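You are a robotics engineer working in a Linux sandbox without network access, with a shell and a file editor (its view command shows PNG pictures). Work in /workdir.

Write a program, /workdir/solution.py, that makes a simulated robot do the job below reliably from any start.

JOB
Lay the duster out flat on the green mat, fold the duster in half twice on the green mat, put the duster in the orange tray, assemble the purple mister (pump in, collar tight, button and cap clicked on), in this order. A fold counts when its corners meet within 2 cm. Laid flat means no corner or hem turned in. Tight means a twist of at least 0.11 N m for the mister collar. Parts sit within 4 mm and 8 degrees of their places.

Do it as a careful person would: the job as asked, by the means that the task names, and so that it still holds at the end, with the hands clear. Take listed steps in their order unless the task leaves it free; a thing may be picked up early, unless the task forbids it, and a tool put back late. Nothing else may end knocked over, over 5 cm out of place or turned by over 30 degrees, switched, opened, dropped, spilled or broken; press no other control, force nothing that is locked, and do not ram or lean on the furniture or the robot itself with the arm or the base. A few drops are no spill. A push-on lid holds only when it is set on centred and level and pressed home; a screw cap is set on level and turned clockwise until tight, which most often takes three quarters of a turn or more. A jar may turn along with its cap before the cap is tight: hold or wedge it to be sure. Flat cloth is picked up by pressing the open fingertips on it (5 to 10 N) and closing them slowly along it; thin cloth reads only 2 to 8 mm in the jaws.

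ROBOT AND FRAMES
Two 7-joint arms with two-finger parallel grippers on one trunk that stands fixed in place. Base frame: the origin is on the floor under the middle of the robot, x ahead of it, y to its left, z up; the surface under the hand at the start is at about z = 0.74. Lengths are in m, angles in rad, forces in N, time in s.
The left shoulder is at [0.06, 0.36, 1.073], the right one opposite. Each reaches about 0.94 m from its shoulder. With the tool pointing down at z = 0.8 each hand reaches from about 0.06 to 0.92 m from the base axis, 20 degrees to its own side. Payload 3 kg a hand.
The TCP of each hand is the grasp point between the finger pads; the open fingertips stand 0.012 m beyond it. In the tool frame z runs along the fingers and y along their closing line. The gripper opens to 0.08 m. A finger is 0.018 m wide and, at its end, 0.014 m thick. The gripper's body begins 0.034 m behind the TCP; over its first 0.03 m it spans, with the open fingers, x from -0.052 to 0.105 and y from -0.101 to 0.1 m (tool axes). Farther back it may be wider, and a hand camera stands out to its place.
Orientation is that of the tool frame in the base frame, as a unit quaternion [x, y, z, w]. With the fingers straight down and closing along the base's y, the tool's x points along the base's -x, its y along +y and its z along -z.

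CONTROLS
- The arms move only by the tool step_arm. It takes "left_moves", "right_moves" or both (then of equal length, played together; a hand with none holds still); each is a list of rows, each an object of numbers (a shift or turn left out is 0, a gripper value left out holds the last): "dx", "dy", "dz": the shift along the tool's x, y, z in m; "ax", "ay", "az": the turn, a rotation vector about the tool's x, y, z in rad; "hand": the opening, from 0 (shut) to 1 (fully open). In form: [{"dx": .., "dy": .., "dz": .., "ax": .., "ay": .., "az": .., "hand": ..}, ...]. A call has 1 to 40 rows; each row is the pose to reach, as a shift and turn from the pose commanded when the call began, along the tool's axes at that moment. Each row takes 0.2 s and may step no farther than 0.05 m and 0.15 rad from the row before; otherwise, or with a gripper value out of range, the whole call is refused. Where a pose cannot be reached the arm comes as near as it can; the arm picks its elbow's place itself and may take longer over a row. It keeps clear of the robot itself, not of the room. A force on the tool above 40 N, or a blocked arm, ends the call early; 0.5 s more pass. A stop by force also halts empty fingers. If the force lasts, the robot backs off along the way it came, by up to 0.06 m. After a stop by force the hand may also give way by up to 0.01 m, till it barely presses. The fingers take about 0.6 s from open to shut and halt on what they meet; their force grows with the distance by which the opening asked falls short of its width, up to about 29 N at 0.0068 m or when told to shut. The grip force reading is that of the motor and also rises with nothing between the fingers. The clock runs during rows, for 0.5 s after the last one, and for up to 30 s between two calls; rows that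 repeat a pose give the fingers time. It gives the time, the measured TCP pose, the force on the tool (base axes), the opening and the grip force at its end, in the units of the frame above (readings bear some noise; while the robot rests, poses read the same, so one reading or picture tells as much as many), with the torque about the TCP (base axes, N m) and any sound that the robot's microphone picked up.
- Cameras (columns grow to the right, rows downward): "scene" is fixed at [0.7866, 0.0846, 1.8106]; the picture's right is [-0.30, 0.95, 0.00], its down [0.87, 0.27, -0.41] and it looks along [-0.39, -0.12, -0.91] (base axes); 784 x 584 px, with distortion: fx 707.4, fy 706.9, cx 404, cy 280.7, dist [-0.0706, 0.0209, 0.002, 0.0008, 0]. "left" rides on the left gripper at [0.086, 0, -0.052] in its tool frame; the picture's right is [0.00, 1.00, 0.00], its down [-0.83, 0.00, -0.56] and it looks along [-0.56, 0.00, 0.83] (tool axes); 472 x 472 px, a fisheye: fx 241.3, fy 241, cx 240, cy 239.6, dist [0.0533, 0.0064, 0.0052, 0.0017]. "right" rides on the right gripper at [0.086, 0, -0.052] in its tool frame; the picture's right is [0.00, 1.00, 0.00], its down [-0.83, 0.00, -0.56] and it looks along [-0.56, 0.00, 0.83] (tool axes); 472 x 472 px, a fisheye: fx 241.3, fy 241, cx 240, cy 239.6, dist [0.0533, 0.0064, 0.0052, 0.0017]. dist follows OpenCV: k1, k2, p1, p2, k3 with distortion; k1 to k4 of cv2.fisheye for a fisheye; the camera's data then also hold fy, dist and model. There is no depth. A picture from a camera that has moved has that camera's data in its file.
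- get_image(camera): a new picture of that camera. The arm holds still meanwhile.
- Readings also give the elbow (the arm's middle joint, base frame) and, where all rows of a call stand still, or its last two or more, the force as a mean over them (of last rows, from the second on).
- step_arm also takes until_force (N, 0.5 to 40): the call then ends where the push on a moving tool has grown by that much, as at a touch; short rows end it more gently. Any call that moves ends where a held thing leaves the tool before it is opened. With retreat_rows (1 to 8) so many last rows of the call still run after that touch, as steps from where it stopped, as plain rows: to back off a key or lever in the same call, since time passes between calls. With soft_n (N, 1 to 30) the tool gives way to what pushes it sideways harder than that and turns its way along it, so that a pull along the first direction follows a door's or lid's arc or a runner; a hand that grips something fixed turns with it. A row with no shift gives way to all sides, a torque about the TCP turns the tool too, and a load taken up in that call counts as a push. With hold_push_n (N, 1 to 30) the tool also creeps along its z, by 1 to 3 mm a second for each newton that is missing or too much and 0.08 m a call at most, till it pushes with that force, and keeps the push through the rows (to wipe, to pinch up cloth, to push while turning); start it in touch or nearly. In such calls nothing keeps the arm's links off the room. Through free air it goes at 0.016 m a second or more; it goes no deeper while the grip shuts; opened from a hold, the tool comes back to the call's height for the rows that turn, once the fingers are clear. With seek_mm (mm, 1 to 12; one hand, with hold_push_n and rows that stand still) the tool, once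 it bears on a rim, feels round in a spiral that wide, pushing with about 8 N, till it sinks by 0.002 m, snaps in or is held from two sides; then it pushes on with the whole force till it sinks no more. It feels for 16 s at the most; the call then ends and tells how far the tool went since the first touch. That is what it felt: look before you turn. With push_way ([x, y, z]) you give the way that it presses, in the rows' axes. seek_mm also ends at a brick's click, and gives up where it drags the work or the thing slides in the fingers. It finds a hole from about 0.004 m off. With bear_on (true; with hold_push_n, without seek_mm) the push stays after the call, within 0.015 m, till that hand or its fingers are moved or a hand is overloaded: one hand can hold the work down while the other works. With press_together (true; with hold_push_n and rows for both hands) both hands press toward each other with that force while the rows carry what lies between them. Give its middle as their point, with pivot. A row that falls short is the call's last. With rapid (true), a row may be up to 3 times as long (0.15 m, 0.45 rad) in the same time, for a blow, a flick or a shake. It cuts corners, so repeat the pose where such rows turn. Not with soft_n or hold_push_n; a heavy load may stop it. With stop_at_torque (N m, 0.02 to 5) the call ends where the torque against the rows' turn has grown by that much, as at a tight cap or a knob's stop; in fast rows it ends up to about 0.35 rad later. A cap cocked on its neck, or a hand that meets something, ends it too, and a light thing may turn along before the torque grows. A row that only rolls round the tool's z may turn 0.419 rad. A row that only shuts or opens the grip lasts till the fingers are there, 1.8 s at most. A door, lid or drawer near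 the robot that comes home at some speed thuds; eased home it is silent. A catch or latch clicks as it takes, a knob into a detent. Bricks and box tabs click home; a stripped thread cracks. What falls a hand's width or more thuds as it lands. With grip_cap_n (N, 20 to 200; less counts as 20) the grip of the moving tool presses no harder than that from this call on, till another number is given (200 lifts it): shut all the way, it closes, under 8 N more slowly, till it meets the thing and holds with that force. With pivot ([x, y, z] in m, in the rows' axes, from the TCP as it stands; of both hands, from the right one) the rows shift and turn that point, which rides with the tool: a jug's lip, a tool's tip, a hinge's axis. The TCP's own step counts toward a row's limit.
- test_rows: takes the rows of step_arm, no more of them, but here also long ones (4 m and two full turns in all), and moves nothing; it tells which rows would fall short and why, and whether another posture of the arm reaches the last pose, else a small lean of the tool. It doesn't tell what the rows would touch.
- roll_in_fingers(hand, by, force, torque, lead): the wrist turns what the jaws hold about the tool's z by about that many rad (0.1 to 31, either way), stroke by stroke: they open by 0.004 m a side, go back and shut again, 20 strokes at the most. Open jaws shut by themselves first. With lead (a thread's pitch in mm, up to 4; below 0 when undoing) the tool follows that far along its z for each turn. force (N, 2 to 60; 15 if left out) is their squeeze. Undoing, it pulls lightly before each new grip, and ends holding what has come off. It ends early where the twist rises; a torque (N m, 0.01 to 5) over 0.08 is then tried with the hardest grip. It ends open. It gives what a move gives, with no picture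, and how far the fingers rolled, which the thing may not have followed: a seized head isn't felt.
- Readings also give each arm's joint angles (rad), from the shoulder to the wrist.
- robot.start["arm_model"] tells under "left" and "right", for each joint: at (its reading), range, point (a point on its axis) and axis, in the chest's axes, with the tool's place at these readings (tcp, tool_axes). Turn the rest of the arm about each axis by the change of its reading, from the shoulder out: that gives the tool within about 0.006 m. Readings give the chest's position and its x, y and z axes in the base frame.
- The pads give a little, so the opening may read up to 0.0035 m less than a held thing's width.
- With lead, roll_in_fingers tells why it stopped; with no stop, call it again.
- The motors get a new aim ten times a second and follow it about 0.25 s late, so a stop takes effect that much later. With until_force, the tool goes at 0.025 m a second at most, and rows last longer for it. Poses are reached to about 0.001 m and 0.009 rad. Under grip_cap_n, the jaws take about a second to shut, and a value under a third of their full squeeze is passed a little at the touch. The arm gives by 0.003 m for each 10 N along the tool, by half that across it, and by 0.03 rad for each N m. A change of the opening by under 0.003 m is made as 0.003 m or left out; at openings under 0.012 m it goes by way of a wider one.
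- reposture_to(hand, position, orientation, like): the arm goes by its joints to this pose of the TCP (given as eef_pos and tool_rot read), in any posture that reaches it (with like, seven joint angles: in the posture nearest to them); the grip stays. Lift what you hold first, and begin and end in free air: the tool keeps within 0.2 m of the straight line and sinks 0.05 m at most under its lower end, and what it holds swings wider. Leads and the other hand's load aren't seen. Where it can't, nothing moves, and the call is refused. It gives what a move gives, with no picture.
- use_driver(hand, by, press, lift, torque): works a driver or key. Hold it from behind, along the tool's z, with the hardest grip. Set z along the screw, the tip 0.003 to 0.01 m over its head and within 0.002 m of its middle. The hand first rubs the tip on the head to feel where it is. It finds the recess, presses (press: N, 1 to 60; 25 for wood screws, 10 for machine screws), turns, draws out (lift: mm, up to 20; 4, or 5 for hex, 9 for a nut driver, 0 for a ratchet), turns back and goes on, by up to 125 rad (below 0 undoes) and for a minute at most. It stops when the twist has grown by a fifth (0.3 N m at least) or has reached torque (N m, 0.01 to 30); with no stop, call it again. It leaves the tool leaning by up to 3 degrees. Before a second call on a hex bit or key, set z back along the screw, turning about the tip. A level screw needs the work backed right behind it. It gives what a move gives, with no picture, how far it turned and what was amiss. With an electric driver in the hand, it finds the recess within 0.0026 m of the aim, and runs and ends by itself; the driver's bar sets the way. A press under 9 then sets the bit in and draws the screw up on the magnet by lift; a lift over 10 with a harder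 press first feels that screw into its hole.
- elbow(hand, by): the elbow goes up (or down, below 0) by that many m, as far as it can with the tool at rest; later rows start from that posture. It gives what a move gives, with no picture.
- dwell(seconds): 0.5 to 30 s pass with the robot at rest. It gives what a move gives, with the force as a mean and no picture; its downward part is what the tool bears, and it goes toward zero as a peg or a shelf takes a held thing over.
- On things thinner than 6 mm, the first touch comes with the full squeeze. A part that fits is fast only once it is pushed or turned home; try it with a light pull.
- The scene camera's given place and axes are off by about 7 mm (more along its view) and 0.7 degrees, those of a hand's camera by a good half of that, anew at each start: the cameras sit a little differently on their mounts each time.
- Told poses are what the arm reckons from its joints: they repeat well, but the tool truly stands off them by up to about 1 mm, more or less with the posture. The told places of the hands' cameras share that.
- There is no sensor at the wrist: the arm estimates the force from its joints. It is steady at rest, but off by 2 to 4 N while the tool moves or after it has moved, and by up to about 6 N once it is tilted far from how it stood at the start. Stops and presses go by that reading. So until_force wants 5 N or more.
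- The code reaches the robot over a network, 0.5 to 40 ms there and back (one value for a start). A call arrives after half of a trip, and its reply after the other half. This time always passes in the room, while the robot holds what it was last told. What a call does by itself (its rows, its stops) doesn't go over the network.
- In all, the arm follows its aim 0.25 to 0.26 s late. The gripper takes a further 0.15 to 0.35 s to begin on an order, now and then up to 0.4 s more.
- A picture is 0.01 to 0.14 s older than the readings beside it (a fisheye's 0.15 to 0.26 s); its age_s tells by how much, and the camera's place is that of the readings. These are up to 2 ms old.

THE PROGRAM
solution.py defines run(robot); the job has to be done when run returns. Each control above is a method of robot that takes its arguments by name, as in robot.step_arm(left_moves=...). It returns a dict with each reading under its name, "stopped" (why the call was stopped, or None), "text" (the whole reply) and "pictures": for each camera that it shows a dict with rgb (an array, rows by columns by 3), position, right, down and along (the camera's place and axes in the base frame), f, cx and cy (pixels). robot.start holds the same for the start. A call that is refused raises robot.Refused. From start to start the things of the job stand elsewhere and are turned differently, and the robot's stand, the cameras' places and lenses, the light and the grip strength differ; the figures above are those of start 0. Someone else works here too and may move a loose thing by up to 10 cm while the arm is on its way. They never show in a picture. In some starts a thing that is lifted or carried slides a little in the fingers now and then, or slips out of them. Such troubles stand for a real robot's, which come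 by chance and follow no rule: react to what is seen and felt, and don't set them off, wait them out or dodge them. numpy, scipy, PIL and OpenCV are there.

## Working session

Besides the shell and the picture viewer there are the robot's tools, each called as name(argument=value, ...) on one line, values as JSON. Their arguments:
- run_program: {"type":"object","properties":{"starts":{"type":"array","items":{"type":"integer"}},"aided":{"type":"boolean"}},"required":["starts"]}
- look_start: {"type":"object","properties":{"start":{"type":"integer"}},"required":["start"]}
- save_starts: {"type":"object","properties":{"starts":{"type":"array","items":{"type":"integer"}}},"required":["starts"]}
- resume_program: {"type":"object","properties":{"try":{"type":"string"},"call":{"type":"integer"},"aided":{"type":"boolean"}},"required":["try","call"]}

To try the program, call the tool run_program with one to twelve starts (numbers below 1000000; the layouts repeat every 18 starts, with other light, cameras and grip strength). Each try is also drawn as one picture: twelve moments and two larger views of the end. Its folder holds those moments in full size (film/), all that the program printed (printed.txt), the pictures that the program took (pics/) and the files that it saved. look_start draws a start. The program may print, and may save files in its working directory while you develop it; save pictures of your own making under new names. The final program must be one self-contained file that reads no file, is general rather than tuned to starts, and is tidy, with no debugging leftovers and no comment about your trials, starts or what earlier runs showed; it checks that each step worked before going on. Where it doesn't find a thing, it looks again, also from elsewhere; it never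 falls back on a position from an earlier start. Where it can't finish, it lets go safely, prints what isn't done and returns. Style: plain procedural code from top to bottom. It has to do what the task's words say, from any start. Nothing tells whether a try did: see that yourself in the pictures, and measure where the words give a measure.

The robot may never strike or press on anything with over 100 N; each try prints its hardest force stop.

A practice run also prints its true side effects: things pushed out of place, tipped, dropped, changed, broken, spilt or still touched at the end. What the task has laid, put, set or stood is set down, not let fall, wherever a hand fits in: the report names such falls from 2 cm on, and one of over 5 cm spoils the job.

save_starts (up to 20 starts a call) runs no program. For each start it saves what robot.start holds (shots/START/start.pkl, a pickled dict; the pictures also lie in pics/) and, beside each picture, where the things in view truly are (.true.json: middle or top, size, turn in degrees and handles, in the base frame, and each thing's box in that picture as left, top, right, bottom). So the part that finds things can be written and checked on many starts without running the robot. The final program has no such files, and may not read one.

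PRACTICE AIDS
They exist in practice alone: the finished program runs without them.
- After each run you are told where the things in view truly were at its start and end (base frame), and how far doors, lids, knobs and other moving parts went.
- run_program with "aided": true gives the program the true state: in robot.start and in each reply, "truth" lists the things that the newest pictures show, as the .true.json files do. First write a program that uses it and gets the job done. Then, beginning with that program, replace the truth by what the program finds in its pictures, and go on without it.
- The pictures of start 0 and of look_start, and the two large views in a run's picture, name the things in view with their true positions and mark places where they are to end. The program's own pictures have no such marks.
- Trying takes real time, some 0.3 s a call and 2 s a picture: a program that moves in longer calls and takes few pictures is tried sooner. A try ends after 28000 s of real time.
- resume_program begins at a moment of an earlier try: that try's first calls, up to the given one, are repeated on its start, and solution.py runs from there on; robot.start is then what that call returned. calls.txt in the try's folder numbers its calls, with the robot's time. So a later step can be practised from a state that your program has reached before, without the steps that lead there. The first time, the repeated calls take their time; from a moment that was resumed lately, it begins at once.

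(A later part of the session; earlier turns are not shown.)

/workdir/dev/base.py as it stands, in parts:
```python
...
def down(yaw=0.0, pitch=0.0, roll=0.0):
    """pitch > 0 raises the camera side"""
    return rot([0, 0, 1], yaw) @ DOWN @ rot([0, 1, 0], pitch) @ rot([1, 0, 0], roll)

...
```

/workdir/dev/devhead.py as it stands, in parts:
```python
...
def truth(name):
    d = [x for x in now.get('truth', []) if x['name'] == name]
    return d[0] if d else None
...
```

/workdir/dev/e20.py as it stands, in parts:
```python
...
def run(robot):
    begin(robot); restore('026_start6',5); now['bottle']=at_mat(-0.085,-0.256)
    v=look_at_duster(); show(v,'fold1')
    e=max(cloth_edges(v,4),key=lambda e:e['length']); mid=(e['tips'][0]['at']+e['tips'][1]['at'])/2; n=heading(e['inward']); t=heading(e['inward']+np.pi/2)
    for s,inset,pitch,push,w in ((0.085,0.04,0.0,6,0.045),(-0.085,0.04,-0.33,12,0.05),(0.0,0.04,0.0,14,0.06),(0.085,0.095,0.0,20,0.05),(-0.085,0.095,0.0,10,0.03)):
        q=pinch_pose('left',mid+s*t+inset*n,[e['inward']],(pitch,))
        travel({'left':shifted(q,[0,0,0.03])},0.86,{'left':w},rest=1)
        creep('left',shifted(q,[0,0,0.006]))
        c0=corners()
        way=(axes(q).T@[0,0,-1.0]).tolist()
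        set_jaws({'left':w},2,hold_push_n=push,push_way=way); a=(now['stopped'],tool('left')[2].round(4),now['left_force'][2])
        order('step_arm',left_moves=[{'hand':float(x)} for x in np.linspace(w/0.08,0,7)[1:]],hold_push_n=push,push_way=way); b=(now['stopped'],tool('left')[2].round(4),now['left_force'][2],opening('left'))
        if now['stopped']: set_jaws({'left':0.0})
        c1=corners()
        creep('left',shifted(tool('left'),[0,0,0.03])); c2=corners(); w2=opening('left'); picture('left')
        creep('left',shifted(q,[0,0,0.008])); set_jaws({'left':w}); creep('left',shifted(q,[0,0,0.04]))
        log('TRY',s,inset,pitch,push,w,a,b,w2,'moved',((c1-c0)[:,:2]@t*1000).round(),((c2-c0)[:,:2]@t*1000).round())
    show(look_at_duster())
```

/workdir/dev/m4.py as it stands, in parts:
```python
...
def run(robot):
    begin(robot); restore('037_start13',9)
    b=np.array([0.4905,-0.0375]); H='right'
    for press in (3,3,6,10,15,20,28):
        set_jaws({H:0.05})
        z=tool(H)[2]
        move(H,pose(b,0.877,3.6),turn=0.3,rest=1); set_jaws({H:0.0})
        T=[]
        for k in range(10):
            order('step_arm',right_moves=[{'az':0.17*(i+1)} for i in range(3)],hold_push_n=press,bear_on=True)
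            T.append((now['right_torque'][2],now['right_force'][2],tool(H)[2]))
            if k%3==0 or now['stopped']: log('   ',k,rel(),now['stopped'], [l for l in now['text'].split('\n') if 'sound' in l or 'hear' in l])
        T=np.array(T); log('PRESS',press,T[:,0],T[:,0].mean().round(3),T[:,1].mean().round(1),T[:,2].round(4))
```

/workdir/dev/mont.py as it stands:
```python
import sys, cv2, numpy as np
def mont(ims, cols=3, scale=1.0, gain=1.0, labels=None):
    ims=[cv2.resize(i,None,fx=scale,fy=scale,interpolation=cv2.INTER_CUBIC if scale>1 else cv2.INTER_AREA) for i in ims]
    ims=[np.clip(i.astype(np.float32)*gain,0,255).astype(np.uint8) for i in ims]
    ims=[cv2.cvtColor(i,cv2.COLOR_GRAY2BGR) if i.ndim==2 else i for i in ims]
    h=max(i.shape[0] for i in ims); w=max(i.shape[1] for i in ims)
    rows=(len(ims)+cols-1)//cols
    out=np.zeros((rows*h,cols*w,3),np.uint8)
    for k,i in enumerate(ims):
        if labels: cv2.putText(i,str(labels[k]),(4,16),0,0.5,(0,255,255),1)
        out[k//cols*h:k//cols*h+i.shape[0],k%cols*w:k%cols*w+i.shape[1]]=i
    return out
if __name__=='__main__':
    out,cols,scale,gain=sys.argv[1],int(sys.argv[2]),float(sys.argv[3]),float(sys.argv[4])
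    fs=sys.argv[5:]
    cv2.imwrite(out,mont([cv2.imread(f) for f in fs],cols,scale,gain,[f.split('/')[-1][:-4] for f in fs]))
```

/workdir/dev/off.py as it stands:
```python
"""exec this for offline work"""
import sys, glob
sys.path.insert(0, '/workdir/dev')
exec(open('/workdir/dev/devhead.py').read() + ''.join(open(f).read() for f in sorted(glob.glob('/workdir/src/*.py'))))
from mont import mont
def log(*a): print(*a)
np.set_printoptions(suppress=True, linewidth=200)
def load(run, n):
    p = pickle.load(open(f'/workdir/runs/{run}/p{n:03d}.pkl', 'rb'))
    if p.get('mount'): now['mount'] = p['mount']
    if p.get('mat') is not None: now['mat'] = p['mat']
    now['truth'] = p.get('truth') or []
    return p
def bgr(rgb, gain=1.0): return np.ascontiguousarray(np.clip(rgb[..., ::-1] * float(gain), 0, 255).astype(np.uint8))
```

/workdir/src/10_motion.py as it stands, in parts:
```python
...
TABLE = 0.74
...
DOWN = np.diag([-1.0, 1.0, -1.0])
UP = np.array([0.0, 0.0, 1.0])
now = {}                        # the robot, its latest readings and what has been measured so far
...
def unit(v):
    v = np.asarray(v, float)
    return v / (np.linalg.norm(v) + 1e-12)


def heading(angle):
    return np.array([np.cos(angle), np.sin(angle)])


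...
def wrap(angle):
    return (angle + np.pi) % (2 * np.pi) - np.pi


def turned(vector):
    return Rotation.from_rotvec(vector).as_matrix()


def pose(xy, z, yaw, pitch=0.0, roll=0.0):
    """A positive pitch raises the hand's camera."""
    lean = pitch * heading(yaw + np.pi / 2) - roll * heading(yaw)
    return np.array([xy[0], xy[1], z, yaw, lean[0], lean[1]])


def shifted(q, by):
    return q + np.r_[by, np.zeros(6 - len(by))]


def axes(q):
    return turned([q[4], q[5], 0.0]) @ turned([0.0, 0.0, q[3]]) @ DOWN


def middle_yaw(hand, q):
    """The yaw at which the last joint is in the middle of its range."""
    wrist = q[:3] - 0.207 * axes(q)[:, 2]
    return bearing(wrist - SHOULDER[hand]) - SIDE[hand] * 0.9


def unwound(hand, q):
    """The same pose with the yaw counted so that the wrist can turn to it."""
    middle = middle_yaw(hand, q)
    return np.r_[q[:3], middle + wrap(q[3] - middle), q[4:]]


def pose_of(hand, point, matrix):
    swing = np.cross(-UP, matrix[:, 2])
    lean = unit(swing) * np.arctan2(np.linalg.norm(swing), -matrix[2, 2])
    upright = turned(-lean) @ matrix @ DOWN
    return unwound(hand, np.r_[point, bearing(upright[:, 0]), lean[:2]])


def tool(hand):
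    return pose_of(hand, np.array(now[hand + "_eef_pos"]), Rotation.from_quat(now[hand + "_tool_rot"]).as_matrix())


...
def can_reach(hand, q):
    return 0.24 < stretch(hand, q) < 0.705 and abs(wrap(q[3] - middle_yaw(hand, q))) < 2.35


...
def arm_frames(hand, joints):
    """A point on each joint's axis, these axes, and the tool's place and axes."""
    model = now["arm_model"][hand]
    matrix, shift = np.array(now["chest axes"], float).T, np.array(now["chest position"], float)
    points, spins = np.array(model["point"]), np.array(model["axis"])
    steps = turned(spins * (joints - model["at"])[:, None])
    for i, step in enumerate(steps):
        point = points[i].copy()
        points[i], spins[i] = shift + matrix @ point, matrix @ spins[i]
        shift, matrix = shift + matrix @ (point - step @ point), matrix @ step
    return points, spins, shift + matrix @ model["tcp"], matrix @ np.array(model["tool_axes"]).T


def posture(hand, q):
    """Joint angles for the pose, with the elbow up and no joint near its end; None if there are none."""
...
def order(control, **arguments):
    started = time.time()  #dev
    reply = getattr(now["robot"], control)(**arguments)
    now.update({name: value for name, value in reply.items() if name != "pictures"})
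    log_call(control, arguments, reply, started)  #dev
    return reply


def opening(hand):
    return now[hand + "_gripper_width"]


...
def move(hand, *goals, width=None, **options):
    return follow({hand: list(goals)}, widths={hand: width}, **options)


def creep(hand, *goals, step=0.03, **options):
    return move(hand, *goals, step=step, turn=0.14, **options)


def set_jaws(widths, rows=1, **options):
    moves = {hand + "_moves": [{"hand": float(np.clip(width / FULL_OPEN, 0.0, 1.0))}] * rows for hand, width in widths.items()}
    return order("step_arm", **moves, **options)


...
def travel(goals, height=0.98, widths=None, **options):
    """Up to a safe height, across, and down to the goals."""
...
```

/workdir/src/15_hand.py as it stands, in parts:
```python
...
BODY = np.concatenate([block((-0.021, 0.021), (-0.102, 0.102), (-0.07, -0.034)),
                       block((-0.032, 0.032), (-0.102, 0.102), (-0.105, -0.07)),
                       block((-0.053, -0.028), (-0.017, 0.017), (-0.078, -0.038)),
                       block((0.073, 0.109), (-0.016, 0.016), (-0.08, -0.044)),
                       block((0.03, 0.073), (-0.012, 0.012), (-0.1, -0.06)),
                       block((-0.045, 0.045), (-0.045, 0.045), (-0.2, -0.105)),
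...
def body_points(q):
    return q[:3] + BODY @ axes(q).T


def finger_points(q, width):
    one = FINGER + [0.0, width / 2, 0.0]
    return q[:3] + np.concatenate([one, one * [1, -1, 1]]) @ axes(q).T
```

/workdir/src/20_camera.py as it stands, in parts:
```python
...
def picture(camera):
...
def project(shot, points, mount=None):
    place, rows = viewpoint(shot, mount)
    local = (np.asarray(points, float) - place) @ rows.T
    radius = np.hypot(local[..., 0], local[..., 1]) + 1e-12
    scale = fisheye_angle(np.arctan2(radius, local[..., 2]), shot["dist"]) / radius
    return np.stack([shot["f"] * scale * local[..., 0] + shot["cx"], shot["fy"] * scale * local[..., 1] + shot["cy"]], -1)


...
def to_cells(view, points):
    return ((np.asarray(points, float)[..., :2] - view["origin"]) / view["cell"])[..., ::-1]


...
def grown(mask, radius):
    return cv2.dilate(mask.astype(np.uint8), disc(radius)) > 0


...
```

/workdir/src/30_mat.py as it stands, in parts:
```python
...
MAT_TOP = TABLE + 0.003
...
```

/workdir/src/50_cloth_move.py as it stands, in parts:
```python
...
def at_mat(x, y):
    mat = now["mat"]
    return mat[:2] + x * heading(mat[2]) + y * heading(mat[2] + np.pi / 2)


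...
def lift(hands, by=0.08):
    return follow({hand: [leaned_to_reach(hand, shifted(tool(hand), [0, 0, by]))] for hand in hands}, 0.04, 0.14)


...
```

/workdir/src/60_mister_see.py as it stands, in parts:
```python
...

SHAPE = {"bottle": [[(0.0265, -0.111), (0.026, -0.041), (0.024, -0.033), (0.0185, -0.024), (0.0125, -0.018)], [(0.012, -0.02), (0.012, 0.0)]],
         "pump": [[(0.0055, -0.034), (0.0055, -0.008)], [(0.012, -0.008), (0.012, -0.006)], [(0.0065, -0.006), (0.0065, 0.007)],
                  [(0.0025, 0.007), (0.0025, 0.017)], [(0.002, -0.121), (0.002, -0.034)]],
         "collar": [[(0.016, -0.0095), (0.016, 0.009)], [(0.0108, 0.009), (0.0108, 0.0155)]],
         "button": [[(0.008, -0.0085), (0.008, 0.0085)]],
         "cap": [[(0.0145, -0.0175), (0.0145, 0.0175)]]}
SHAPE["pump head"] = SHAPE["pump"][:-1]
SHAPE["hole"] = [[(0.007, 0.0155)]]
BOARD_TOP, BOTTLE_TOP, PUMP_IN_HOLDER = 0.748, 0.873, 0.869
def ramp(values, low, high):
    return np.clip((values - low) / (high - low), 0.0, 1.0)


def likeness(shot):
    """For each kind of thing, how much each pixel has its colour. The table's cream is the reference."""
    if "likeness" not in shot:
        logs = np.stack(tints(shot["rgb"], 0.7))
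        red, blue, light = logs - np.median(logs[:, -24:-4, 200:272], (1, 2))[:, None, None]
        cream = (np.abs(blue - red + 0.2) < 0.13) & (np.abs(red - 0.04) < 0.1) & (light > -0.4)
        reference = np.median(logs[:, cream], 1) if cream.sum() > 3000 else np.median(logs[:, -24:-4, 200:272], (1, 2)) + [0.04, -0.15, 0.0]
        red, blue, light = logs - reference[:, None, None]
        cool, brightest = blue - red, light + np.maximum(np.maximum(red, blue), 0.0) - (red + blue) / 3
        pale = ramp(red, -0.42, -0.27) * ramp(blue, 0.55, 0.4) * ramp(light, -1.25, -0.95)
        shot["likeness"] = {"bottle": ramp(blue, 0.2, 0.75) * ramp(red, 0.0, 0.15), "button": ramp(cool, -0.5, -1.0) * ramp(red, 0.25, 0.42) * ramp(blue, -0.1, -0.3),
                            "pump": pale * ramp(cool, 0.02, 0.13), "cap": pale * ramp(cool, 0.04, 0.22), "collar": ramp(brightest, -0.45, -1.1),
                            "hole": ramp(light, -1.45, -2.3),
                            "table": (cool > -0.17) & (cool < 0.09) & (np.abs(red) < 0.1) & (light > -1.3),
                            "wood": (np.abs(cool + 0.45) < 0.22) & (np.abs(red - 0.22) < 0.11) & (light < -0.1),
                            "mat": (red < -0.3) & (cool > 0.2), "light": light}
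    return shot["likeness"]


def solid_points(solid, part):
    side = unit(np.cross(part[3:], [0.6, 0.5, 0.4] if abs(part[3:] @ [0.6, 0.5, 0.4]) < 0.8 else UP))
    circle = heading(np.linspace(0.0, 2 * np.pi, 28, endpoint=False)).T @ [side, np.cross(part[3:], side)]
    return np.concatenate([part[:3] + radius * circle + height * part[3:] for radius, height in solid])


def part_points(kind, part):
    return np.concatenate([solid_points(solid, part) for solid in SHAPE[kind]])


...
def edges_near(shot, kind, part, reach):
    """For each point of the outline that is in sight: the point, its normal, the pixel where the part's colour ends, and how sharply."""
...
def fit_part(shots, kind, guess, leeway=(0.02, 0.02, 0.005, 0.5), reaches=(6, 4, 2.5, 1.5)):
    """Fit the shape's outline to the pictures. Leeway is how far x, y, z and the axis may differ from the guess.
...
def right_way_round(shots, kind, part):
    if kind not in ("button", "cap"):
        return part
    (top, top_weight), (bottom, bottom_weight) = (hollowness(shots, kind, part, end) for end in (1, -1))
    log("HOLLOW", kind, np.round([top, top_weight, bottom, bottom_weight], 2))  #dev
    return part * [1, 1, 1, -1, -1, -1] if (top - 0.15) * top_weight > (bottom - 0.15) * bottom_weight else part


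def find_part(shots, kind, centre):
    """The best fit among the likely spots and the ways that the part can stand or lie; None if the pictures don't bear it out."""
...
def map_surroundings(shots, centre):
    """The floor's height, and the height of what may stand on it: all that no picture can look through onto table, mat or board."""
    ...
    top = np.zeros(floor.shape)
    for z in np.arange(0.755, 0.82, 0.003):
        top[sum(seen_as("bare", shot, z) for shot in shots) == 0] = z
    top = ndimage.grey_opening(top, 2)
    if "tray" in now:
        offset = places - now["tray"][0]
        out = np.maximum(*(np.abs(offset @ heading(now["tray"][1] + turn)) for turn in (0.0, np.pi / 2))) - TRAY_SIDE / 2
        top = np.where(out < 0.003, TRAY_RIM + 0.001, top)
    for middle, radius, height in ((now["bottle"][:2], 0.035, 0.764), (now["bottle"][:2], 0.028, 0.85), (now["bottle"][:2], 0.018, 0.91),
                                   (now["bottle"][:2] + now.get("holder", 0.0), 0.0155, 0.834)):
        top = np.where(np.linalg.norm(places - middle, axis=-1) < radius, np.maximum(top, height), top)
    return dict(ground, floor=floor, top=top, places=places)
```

```bash
cd /workdir; cat > dev/ov.py <<'E'
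def overlay(p,kind,part,half=50,zoom=3,centre=None):
    u=project(p,part[:3] if centre is None else centre); im=bgr(p['rgb'],min(2.0,210/np.percentile(p['rgb'],97)))
    M=np.array([[zoom,0,zoom*(half-u[0])],[0,zoom,zoom*(half-u[1])]])
    im=cv2.warpAffine(im,M,(int(2*half*zoom),)*2,flags=cv2.INTER_CUBIC)
    pts,nr,px,sh=edges_near(p,kind,part,3)
    if len(pts):
        for a,b,s in zip(project(p,pts),px,sh):
            cv2.circle(im,tuple(np.round(M@np.r_[a,1]).astype(int).tolist()),1,(0,255,255),-1)
            if s>0.2: cv2.circle(im,tuple(np.round(M@np.r_[b,1]).astype(int).tolist()),1,(0,0,255),-1)
    return im
E
cat > dev/t7.py <<'E'
exec(open('/workdir/dev/off.py').read()); exec(open('/workdir/dev/ov.py').read())
ims=[]
for run,ns,b in (('041_start14',(10,12,14),[0.59,-0.138]),('038_start13',(4,11),[0.49,-0.038])):
    for n in ns:
        p=load(run,n); part=np.r_[b,BOTTLE_TOP,UP]; ims.append(overlay(p,'bottle',part,58,2.5,np.r_[b,0.83]))
for n in range(10,15):
    p=load('041_start14',n); ims.append(overlay(p,'cap',np.r_[0.53,-0.181,0.7625,heading(np.radians(-118)),0],29,5))
cv2.imwrite('/workdir/v/a.png',mont(ims,5,1.0,1,None))
E
python3 dev/t7.py
```

```text
(no output)
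```

View /workdir/v/a.png

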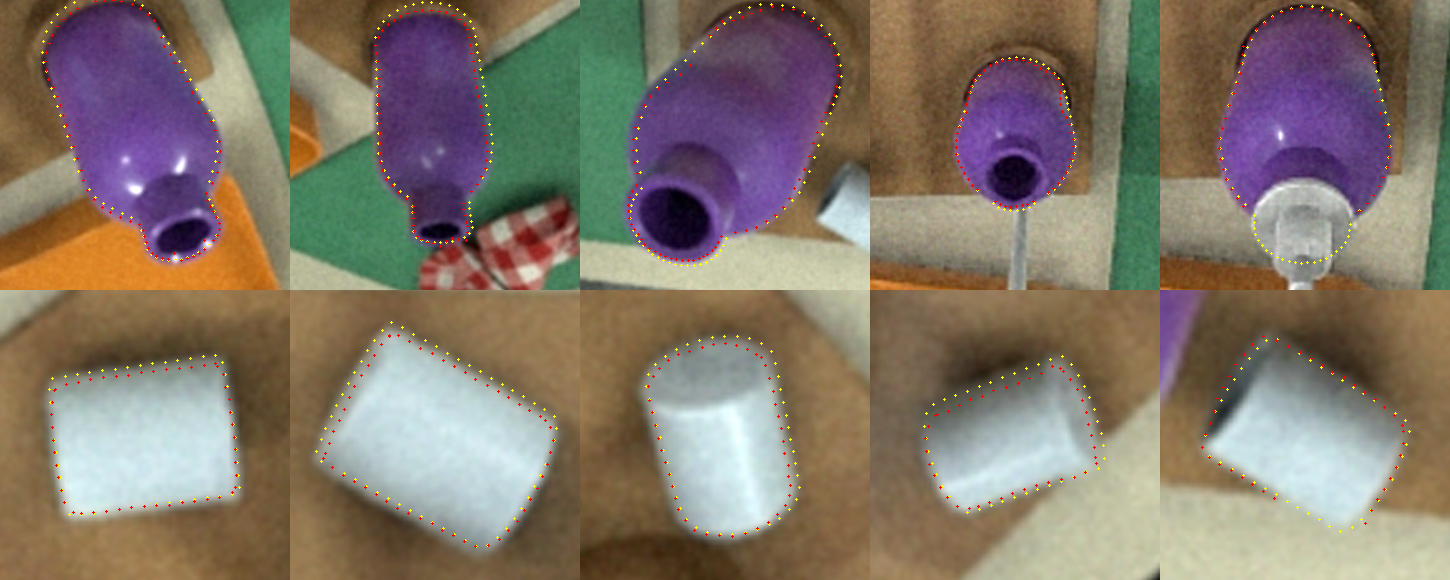

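```bash
cd /workdir; python3 - <<'E'
s=open('src/60_mister_see.py').read()
s=s.replace('[(0.0265, -0.111), (0.026, -0.041)','[(0.026, -0.107), (0.026, -0.041)').replace('ramp(blue, 0.2, 0.75) * ramp(red, 0.0, 0.15)','ramp(blue, 0.15, 0.6) * ramp(red, 0.0, 0.15)').replace('0.035, 0.764)','0.035, 0.768)')
open('src/60_mister_see.py','w').write(s)
E
cat > src/70_mister_move.py <<'E'

# ---------------------------------------------------------------- assembling the mister

# Each part's width, the stretch of its axis by which it is held, and how low along it the fingers may reach.
HOLD = {"pump": (0.013, -0.005, 0.007, -0.0045), "collar": (0.032, -0.0085, 0.008, -0.012),
        "button": (0.016, -0.0075, 0.0075, -0.0115), "cap": (0.029, -0.016, 0.016, -0.016)}
SEAT = {"pump": 0.881, "collar": 0.8745, "button": 0.8985, "cap": 0.895}
OVER_ALL = 0.935                # nothing on the board reaches this height


def into_hand(q, part):
    return np.r_[(part[:3] - q[:3]) @ axes(q), part[3:] @ axes(q)]


def out_of_hand(q, held):
    return np.r_[q[:3] + axes(q) @ held[:3], axes(q) @ held[3:]]


def upright_pitch(held):
    """The hand's pitch at which what it holds stands upright."""
    return float(np.arctan2(held[3], -held[5]))


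def under(ground, name, points):
    cells = np.clip(np.round((points[..., :2] - ground["origin"]) / ground["cell"]).astype(int), 0, len(ground["floor"]) - 1)
    return ground[name][cells[..., 0], cells[..., 1]]


def come_to_rest(shots, ground, kind, part):
    """Refit a part that stands or lies flat, with its posture and height taken as known."""
    ways = [np.sign(part[5]) * UP, unit(part[3:] * [1, 1, 0])]
    way = max(ways, key=lambda way: way @ part[3:])
    points = part_points(kind, np.r_[part[:3], way])
    drop = (points[:, 2] - under(ground, "floor", np.array([part[:3]]))).min()
    if kind.startswith("pump") or way @ part[3:] < np.cos(0.22) or abs(drop) > 0.0045:
        return part
    part = fit_part(shots, kind, np.r_[part[:3] - drop * UP, way], (0.004, 0.004, 0.0003, 0.01 if abs(way[2]) else 0.05), (2, 1.5))[0]
    return np.r_[part[:3], way if abs(way[2]) else unit(part[3:] * [1, 1, 0])]


def room_around(ground, kind, part):
    """For each cell of the space over the table, the distance to the nearest thing other than this part."""
    own = np.zeros(ground["top"].shape, np.uint8)
    if kind != "pump" or part[2] < 0.8:
        for solid in SHAPE[kind]:
            cv2.fillConvexPoly(own, cv2.convexHull(np.round(to_cells(ground, solid_points(solid, part))).astype(np.int32)), 1)
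    top = np.where(grown(own, 3) & (ground["top"] < part[2] + 0.035), 0.0, ground["top"])
    levels = TABLE + ground["cell"] * np.arange(66)
    return ndimage.distance_transform_edt(top[..., None] < levels) * ground["cell"] - ground["cell"] / 2


def clearance(ground, room, body, fingers):
    """How far the hand keeps from the things around; below zero where it would touch the floor."""
    points = np.concatenate([body, fingers], -2)
    distance = under(dict(ground, room=room), "room", points[..., :1, :])[..., 0, 0] * 0 + room[tuple(np.moveaxis(np.clip(np.round(
        (points - np.r_[ground["origin"], TABLE]) / ground["cell"]).astype(int), 0, np.array(room.shape) - 1), -1, 0))].min(-1)
    above = [(part[..., 2] - under(ground, "floor", part)).min(-1) - margin for part, margin in ((body, 0.006), (fingers, 0.002))]
    return np.where(np.minimum(*above) < 0.0, -1.0, distance)


def plan_grasp(ground, room, kind, part):
    """The best pose to take a part by its sides: clear of all else, well in the pads, and so that it can be turned upright."""
    width, low, high, lowest = HOLD[kind]
    up, stations = part[3:], np.linspace(low, high, 13)
    side = unit(np.cross(up, UP)) if abs(up[2]) < 0.9999 else np.array([0.0, 1.0, 0.0])
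    offsets = np.array([[x, 0.0, z] for x in np.arange(-0.006, 0.007, 0.003) for z in np.arange(-0.003, 0.02, 0.0015)])
    fingers, found = finger_points(np.zeros(6), width + 0.014) @ DOWN, []
    for turn in np.arange(0.0, 2 * np.pi, np.pi / (24 if abs(up[2]) < 0.5 else 18)):
        closing = turned(up * turn) @ side
        for tilt in np.arange(-np.pi, np.pi, np.pi / 24) if abs(closing[2]) < 0.47 else ():
            along = turned(closing * tilt) @ -up
            matrix = np.c_[np.cross(closing, along), closing, along]
            q = pose_of("right", part[:3], matrix)
            if along[2] > -0.68 or not can_reach("right", q):
                continue
            axis = up @ matrix
            line = offsets[:, None] + stations[:, None] * axis
            contact = ((np.abs(line[..., 0]) < 0.008) & (np.abs(line[..., 2] - 0.003) < 0.008)).mean(1) * (high - low)
            worth = ramp(contact, 0.0, 0.012) - 40 * np.abs(np.cross(offsets - [0.0, 0.0, 0.004], axis)[:, 1])
            worth[(contact < 0.005) | ((fingers @ axis).min() - offsets @ axis < lowest)] = -9.0
            tried = [i for i in np.argsort(-worth)[:14] if worth[i] > -9.0]
            if tried:
                places = part[:3] - offsets[tried] @ matrix.T
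                clear = clearance(ground, room, places[:, None] + BODY @ matrix.T, places[:, None] + fingers @ matrix.T)
                pitch, lean = abs(upright_pitch(np.r_[0, 0, 0, axis])), np.arccos(-along[2])
                fitness = 2.5 * ramp(clear, 0.002, 0.012) + worth[tried] - 0.6 * pitch - 0.3 * lean - 3.0 * (pitch > 1.65)
                fitness -= 0.05 * abs(q[3] - middle_yaw("right", q)) + 3.0 * (pitch > 1.65 and not can_lay_down(q, axis))
                found += [(fitness[i], clear[i], np.r_[places[i], q[3:]]) for i in range(len(tried)) if clear[i] > 0.002]
    for fitness, clear, q in sorted(found, key=lambda one: -one[0])[:200:4]:
        if posture("right", q) is not None and can_reach("right", np.r_[q[:2], 1.0, q[3:]]):
            log("PLAN", kind, q.round(3), "fit", round(fitness, 2), "clear", round(clear, 4), "held", into_hand(q, part).round(4), "of", len(found))  #dev
            return q
    return None


def lying_pitch(held):
    """The pitch, of those possible near the table, that brings the held part nearest to lying on its side."""
    return min(np.arange(-0.42, 0.81, 0.02), key=lambda pitch: abs(np.cos(upright_pitch(held) - pitch)))


def can_lay_down(q, axis):
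    held = np.r_[0, 0, 0, axis]
    return abs(np.cos(upright_pitch(held) - lying_pitch(held))) < 0.45


def settle(q):
    """Correct the right hand's pose till it reads as asked."""
    for _ in range(3):
        gap = tool("right") - q
        if np.linalg.norm(gap[:3]) > 0.0005 or np.linalg.norm(gap[4:]) > 0.008:
            creep("right", q, rest=1)


def safe_height(kind, q, held):
    """The TCP's height at which the hand and what it holds are over everything."""
    points = np.concatenate([body_points(q), finger_points(q, 0.04), part_points(kind, out_of_hand(q, held))])
    return q[2] + OVER_ALL - points[:, 2].min()


def grips(kind):
    return -0.004 < opening("right") - HOLD[kind][0] < 0.0025


def pick_up(shots, ground, kind, part):
    """Take the part, with a last look from close by. Returns where it is in the hand, or None."""
    name = "pump head" if kind == "pump" and part[2] > 0.8 else kind
    room = room_around(ground, kind, part)
    for _ in range(3):
        q = plan_grasp(ground, room, kind, part)
        if q is None:
            return None
        held = into_hand(q, part)
        if travel({"right": shifted(q, [0, 0, 0.045])}, 1.0, {"right": HOLD[kind][0] + 0.014}, step=0.045, rest=1):
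            return None
        shots = shots + [picture("right")]
        seen, share = fit_part(shots[-1:], name, part, (0.003, 0.003, 0.0004, 0.03), (7, 4, 2, 1.5))
        log("CLOSE", kind, "p%d" % now["npic"], ((seen - part)[:3] * 1000).round(1), round(share, 2), error_of(kind, seen))  #dev
        if share < 0.35:
            return None
        part = right_way_round(shots, kind, np.r_[seen[:2], part[2:]])
        if part[3:] @ seen[3:] > 0:
            break
    q[:3] = part[:3] - axes(q) @ held[:3]
    if creep("right", shifted(q, [0, 0, 0.004]), until_force=8):
        return None
    settle(q)
    held = into_hand(tool("right"), part) * [1, 0, 1, 1, 0, 1]
    set_jaws({"right": 0.0}, grip_cap_n=20)
    if not grips(kind):
        set_jaws({"right": HOLD[kind][0] + 0.014})
        return None
    check_held(kind, held, "GRIPPED")  #dev
    return held


def carry(kind, held, goal):
    """Over everything to the goal. Tells whether the part is still in the hand there."""
    here = tool("right")
    turning = np.linalg.norm((goal - here)[4:]) > 0.3
    height = max(safe_height(kind, here, held), safe_height(kind, goal, held)) + (0.07 if turning else 0.01)
    stop = creep("right", np.r_[here[:2], height, here[3:]], step=0.04) or travel({"right": goal}, height, step=0.04, turn=0.14, rest=1)
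    return not stop and grips(kind)


def holding_pose(held, place, pitch, yaws):
    """The pose that holds the part's middle at this place, with the yaw that the arm takes most easily."""
    poses = []
    for yaw in yaws:
        q = pose([0.0, 0.0], 0.0, yaw, pitch)
        q = unwound("right", shifted(q, place - axes(q) @ held[:3]))
        joints = [posture("right", shifted(q, [0, 0, up])) for up in (0.0, 0.12)] if can_reach("right", q) else [None]
        if all(one is not None for one in joints):
            low, high = np.array(now["arm_model"]["right"]["range"]).T
            poses.append((min(np.minimum(joints[0] - low, high - joints[0]).min(), 0.6) - 0.05 * abs(q[3] - tool("right")[3]), q))
    return max(poses, key=lambda one: one[0])[1] if poses else None


def put_on_mat(kind, held):
    """Set the part down in the open, on its side if it was upside down."""
    pitch = lying_pitch(held) if can_lay_down(None, held[3:]) else float(np.arcsin(axes(tool("right"))[2, 0]))
    q = holding_pose(held, np.r_[at_mat(min(-0.06, 0.52 - now["mat"][0]), -0.1), 0.8], pitch, (0.0, np.pi) if pitch < 0.3 else (0.0,))
    if q is not None:
        carry(kind, held, q)
    q = tool("right")
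    creep("right", shifted(q, [0, 0, MAT_TOP - 0.002 - part_points(kind, out_of_hand(q, held))[:, 2].min()]), until_force=5)
    release(kind)


def release(kind):
    set_jaws({"right": HOLD[kind][0] + 0.014})
    lift(["right"], 0.06)


def push(force, seek=None, rows=6):
    """Press straight down where the hand is."""
    way = (-UP @ axes(tool("right"))).tolist()
    options = {"seek_mm": seek, "push_way": way} if seek else {"push_way": way}
    order("step_arm", right_moves=[{}] * rows, hold_push_n=force, **options)
    return "click" in now["text"]


def set_on(kind, held):
    """Bring the part over the bottle, aim by a last look, and lower it to its seat. Tells whether it got there."""
    above = 0.135 if kind == "pump" else 0.05
    q = holding_pose(held, np.r_[now["bottle"][:2], SEAT[kind]], upright_pitch(held), np.arange(0.0, 2 * np.pi, np.pi / 8))
    if q is None or not carry(kind, held, shifted(q, [0, 0, above])):
        return False
    check_held(kind, held, "HOVER")  #dev
    shot = picture("right")
    bottle, share = fit_part([shot], "bottle", now["bottle"], (0.002, 0.002, 0.0003, 0.003), (8, 4, 2, 1.5))
    log("AIM", "p%d" % now["npic"], q.round(3), ((bottle - now["bottle"])[:3] * 1000).round(1), round(share, 2), error_of("bottle", bottle))  #dev
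    q = shifted(q, (bottle - now["bottle"])[:2])
    rim = {"pump": 0.125, "collar": 0.038, "button": 0.012, "cap": 0.032}[kind]
    creep("right", shifted(q, [0, 0, rim]))
    settle(shifted(q, [0, 0, rim]))
    check_held(kind, held, "RIM")  #dev
    creep("right", shifted(q, [0, 0, -0.004]), until_force=5)
    log("DOWN", kind, ((tool("right") - q)[:3] * 1000).round(1))  #dev
    if tool("right")[2] > q[2] + 0.002:
        push(10 if kind in ("pump", "collar") else 20, 4)
        log("SOUGHT", kind, ((tool("right") - q)[:3] * 1000).round(1), now["text"][-200:].replace("\n", " "))  #dev
    check_held(kind, held, "SET")  #dev
    return tool("right")[2] < q[2] + 0.004


def tighten():
    """Screw the collar down. The hand presses the bottle into its socket, which then holds it against more than the twist that is asked for."""
    q = unwound("right", pose(now["bottle"][:2], 0.883, 0.0))
    q[3] = middle_yaw("right", q) + 2.3
    twists = []
    for stroke in range(6):
        q[2] = max(0.8775, 0.883 - 0.0022 * stroke)
        if travel({"right": q}, 0.95 if not stroke else 0.8, {"right": 0.05}, rest=1) if not stroke else move("right", q, rest=1):
            return False
        settle(q)
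        set_jaws({"right": 0.0}, grip_cap_n=200)
        readings = []
        for _ in range(6):
            order("step_arm", right_moves=[{"az": 0.26 * (i + 1)} for i in range(3)], hold_push_n=8 if stroke < 2 else 24, bear_on=True)
            readings.append(now["right_torque"][2])
        twists.append(np.mean(readings))
        log("STROKE", stroke, np.round(readings, 2), round(twists[-1], 3), tool("right")[:3].round(4))  #dev
        set_jaws({"right": 0.05})
        if stroke >= 3 and twists[-1] - np.mean(twists[:2]) > 0.13:
            break
    lift(["right"], 0.07)
    return twists[-1] - np.mean(twists[:2]) > 0.13
E
cat > dev/mh.py <<'E'
NAME={'bottle':'mister bottle','pump':'mister pump','collar':'mister collar','button':'spray button','cap':'mister cap'}
OFF={'bottle':0.0625,'pump':0.052,'collar':-0.003,'button':0,'cap':0}
def error_of(kind,part):
    kind=kind.split()[0]; t=truth(NAME[kind])
    return None if t is None else ((part[:3]-OFF[kind]*part[3:]-t['centre'])*1000).round(1)
def check_held(kind,held,tag):
    if not now.get('truth'): return
    shot=picture('right'); t=truth(NAME[kind]); b=truth('mister bottle'); p=truth('mister pump')
    part=out_of_hand(tool('right'),held); e=error_of(kind,part)
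    seen,share=fit_part([shot],kind,part,(0.003,0.003,0.003,0.1),(6,3,2,1.5))
    log(tag,kind,'p%d'%now['npic'],'call',now['calls'],'err(tool)',None if e is None else (e@axes(tool('right'))).round(1),'seen',((into_hand(tool('right'),seen)-held)*[1000,1000,1000,57,57,57]).round(1),round(share,2),'true',t and (t['centre'],t['tilt']),'bottle',b and b['centre'][:2],'pump',p and p['centre'])
E
cat > dev/t8.py <<'E'
exec(open('/workdir/dev/off.py').read()); exec(open('/workdir/dev/mh.py').read())
import re
st=pickle.load(open('/workdir/shots/0/start.pkl','rb')); now.update({k:v for k,v in st.items() if k!='pictures'})
L=[]
def log(*a):
    if a[0]=='PLAN': print('  ',*a)
ims=[]
for s in [int(a) for a in sys.argv[1:]]:
    shots=[load(f'041_start{s}',n) for n in (10,11,12,13,14)]; now['truth']=[t for p in shots for t in p['truth']]
    t=truth('orange tray'); now['tray']=(np.array(t['centre'][:2]),wrap(4*np.radians(t['yaw']))/4)
    c=at_mat(-0.125,-0.331); now['bottle']=find_part(shots,'bottle',c); pump=find_part(shots,'pump head',c)
    now['holder']=(pump[:3]-0.036*pump[3:])[:2]-now['bottle'][:2]
    t0=time.time(); g=map_surroundings(shots,c); print(s,'map %.1f'%(time.time()-t0),'bottle',error_of('bottle',now['bottle']),'holder',now['holder'].round(4))
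    im=cv2.applyColorMap((ramp(np.maximum(g['top'],g['floor']),0.735,0.83)*255).astype(np.uint8),cv2.COLORMAP_TURBO); im=cv2.resize(im,None,fx=3,fy=3,interpolation=cv2.INTER_NEAREST)
    for kind in ('pump','collar','button','cap'):
        part=pump if kind=='pump' else come_to_rest(shots,g,kind,find_part(shots,kind,c))
        t0=time.time(); room=room_around(g,kind,part); q=plan_grasp(g,room,kind,part); print('     err',error_of(kind,part),'%.1fs'%(time.time()-t0), 'NONE' if q is None else 'final pitch %.2f'%upright_pitch(into_hand(q,part)))
        if q is not None and kind!='pump':
            pts=np.concatenate([body_points(q),finger_points(q,HOLD[kind][0]+0.014)]); 
            for u in (to_cells(g,pts[pts[:,2]<0.805])*3+1).astype(int): im[u[1],u[0]]=255
    ims.append(im[120:540,100:570])
cv2.imwrite('/workdir/v/a.png',mont(ims,3,1.0,1,sys.argv[1:]))
E
python3 dev/t8.py 2 6 11 14 15
```

```text
2 map 0.5 bottle [0.1 1.  0.6] holder [ 0.0184 -0.147 ]
   PLAN pump [ 0.509 -0.287  0.878  1.041  0.065 -0.   ] fit 3.17 clear 0.0304 held [-0.     0.     0.009  0.    -0.    -1.   ] of 2338
     err [-0.4  2.4 -0.2] 0.8s final pitch 0.00
     err [-0.   1.5 -0.8] 1.1s NONE
   PLAN button [ 0.369 -0.202  0.755  0.698  0.    -0.   ] fit 3.43 clear 0.016 held [ 0.    -0.     0.006 -0.     0.    -1.   ] of 264
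     err [-1.   2.1  0.6] 1.2s final pitch -0.00
   PLAN cap [ 0.369 -0.12   0.761  2.008 -0.18  -0.23 ] fit 2.54 clear 0.0205 held [ 0.006  -0.      0.0075 -0.9659  0.     -0.2588] of 11
     err [-0.1  1.5  1. ] 0.5s final pitch -1.31
6 map 0.6 bottle [ 0.1 -0.5  1.2] holder [ 0.0189 -0.1479]
   PLAN pump [ 0.409 -0.337  0.878  0.934  0.026 -0.008] fit 3.18 clear 0.0315 held [-0.     0.     0.009  0.    -0.    -1.   ] of 1708
     err [ 0.2 -0.8 -0.3] 0.8s final pitch 0.00
     err [ 0.6 -0.3  1.2] 0.9s NONE
     err [ 0.7 -0.3  1.1] 1.3s NONE
     err [-0.1 -0.5  2.2] 0.5s NONE
11 map 0.5 bottle [0.8 1.3 0.5] holder [ 0.0178 -0.148 ]
   PLAN pump [ 0.559 -0.338  0.878  0.947  0.082  0.006] fit 3.17 clear 0.0297 held [-0.     0.     0.009  0.    -0.    -1.   ] of 2346
     err [-0.4  2.   0. ] 0.8s final pitch 0.00
     err [ 0.8  0.8 -0.7] 1.1s NONE
   PLAN button [ 0.418 -0.17   0.754  0.349  0.    -0.   ] fit 3.41 clear 0.0122 held [ 0.     0.     0.006 -0.    -0.    -1.   ] of 219
     err [-0.4  2.5  0.4] 1.1s final pitch -0.00
     err [-0.3  0.   1. ] 0.5s NONE
14 map 0.5 bottle [ 1.5 -0.3  1.6] holder [ 0.0188 -0.1473]
   PLAN pump [ 0.61  -0.288  0.879  0.97   0.067 -0.005] fit 3.17 clear 0.0315 held [-0.     0.     0.009  0.    -0.    -1.   ] of 2316
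     err [1.6 1.1 1.2] 0.7s final pitch 0.00
   PLAN collar [ 0.458 -0.26   0.757  1.047  0.    -0.   ] fit 3.45 clear 0.0197 held [ 0.     -0.      0.0075 -0.      0.     -1.    ] of 616
     err [ 0.2 -0.2  0.3] 1.0s final pitch -0.00
     err [1.2 0.1 1.2] 1.1s NONE
   PLAN cap [ 0.527 -0.187  0.769  1.094  0.171 -0.237] fit 1.42 clear 0.0075 held [-0.006  -0.      0.0075  0.9659  0.     -0.2588] of 2
     err [1.2 0.2 1.1] 0.4s final pitch 1.31
15 map 0.5 bottle [0.  0.6 0.4] holder [ 0.0187 -0.1475]
   PLAN pump [ 0.508 -0.386  0.877  0.846  0.043 -0.017] fit 3.18 clear 0.0286 held [-0.     0.     0.009  0.    -0.    -1.   ] of 2348
     err [-0.   1.3 -1. ] 0.7s final pitch 0.00
   PLAN collar [ 0.417 -0.218  0.766  2.269 -0.602 -0.505] fit 1.87 clear 0.0093 held [-0.006   0.      0.0075  0.7071  0.     -0.7071] of 76
     err [ 0.6  1.6 -0.6] 1.1s final pitch 0.79
     err [ 0.2  0.1 -0.1] 0.5s NONE
     err [-0.7  0.8 -0.5] 0.4s NONE
```

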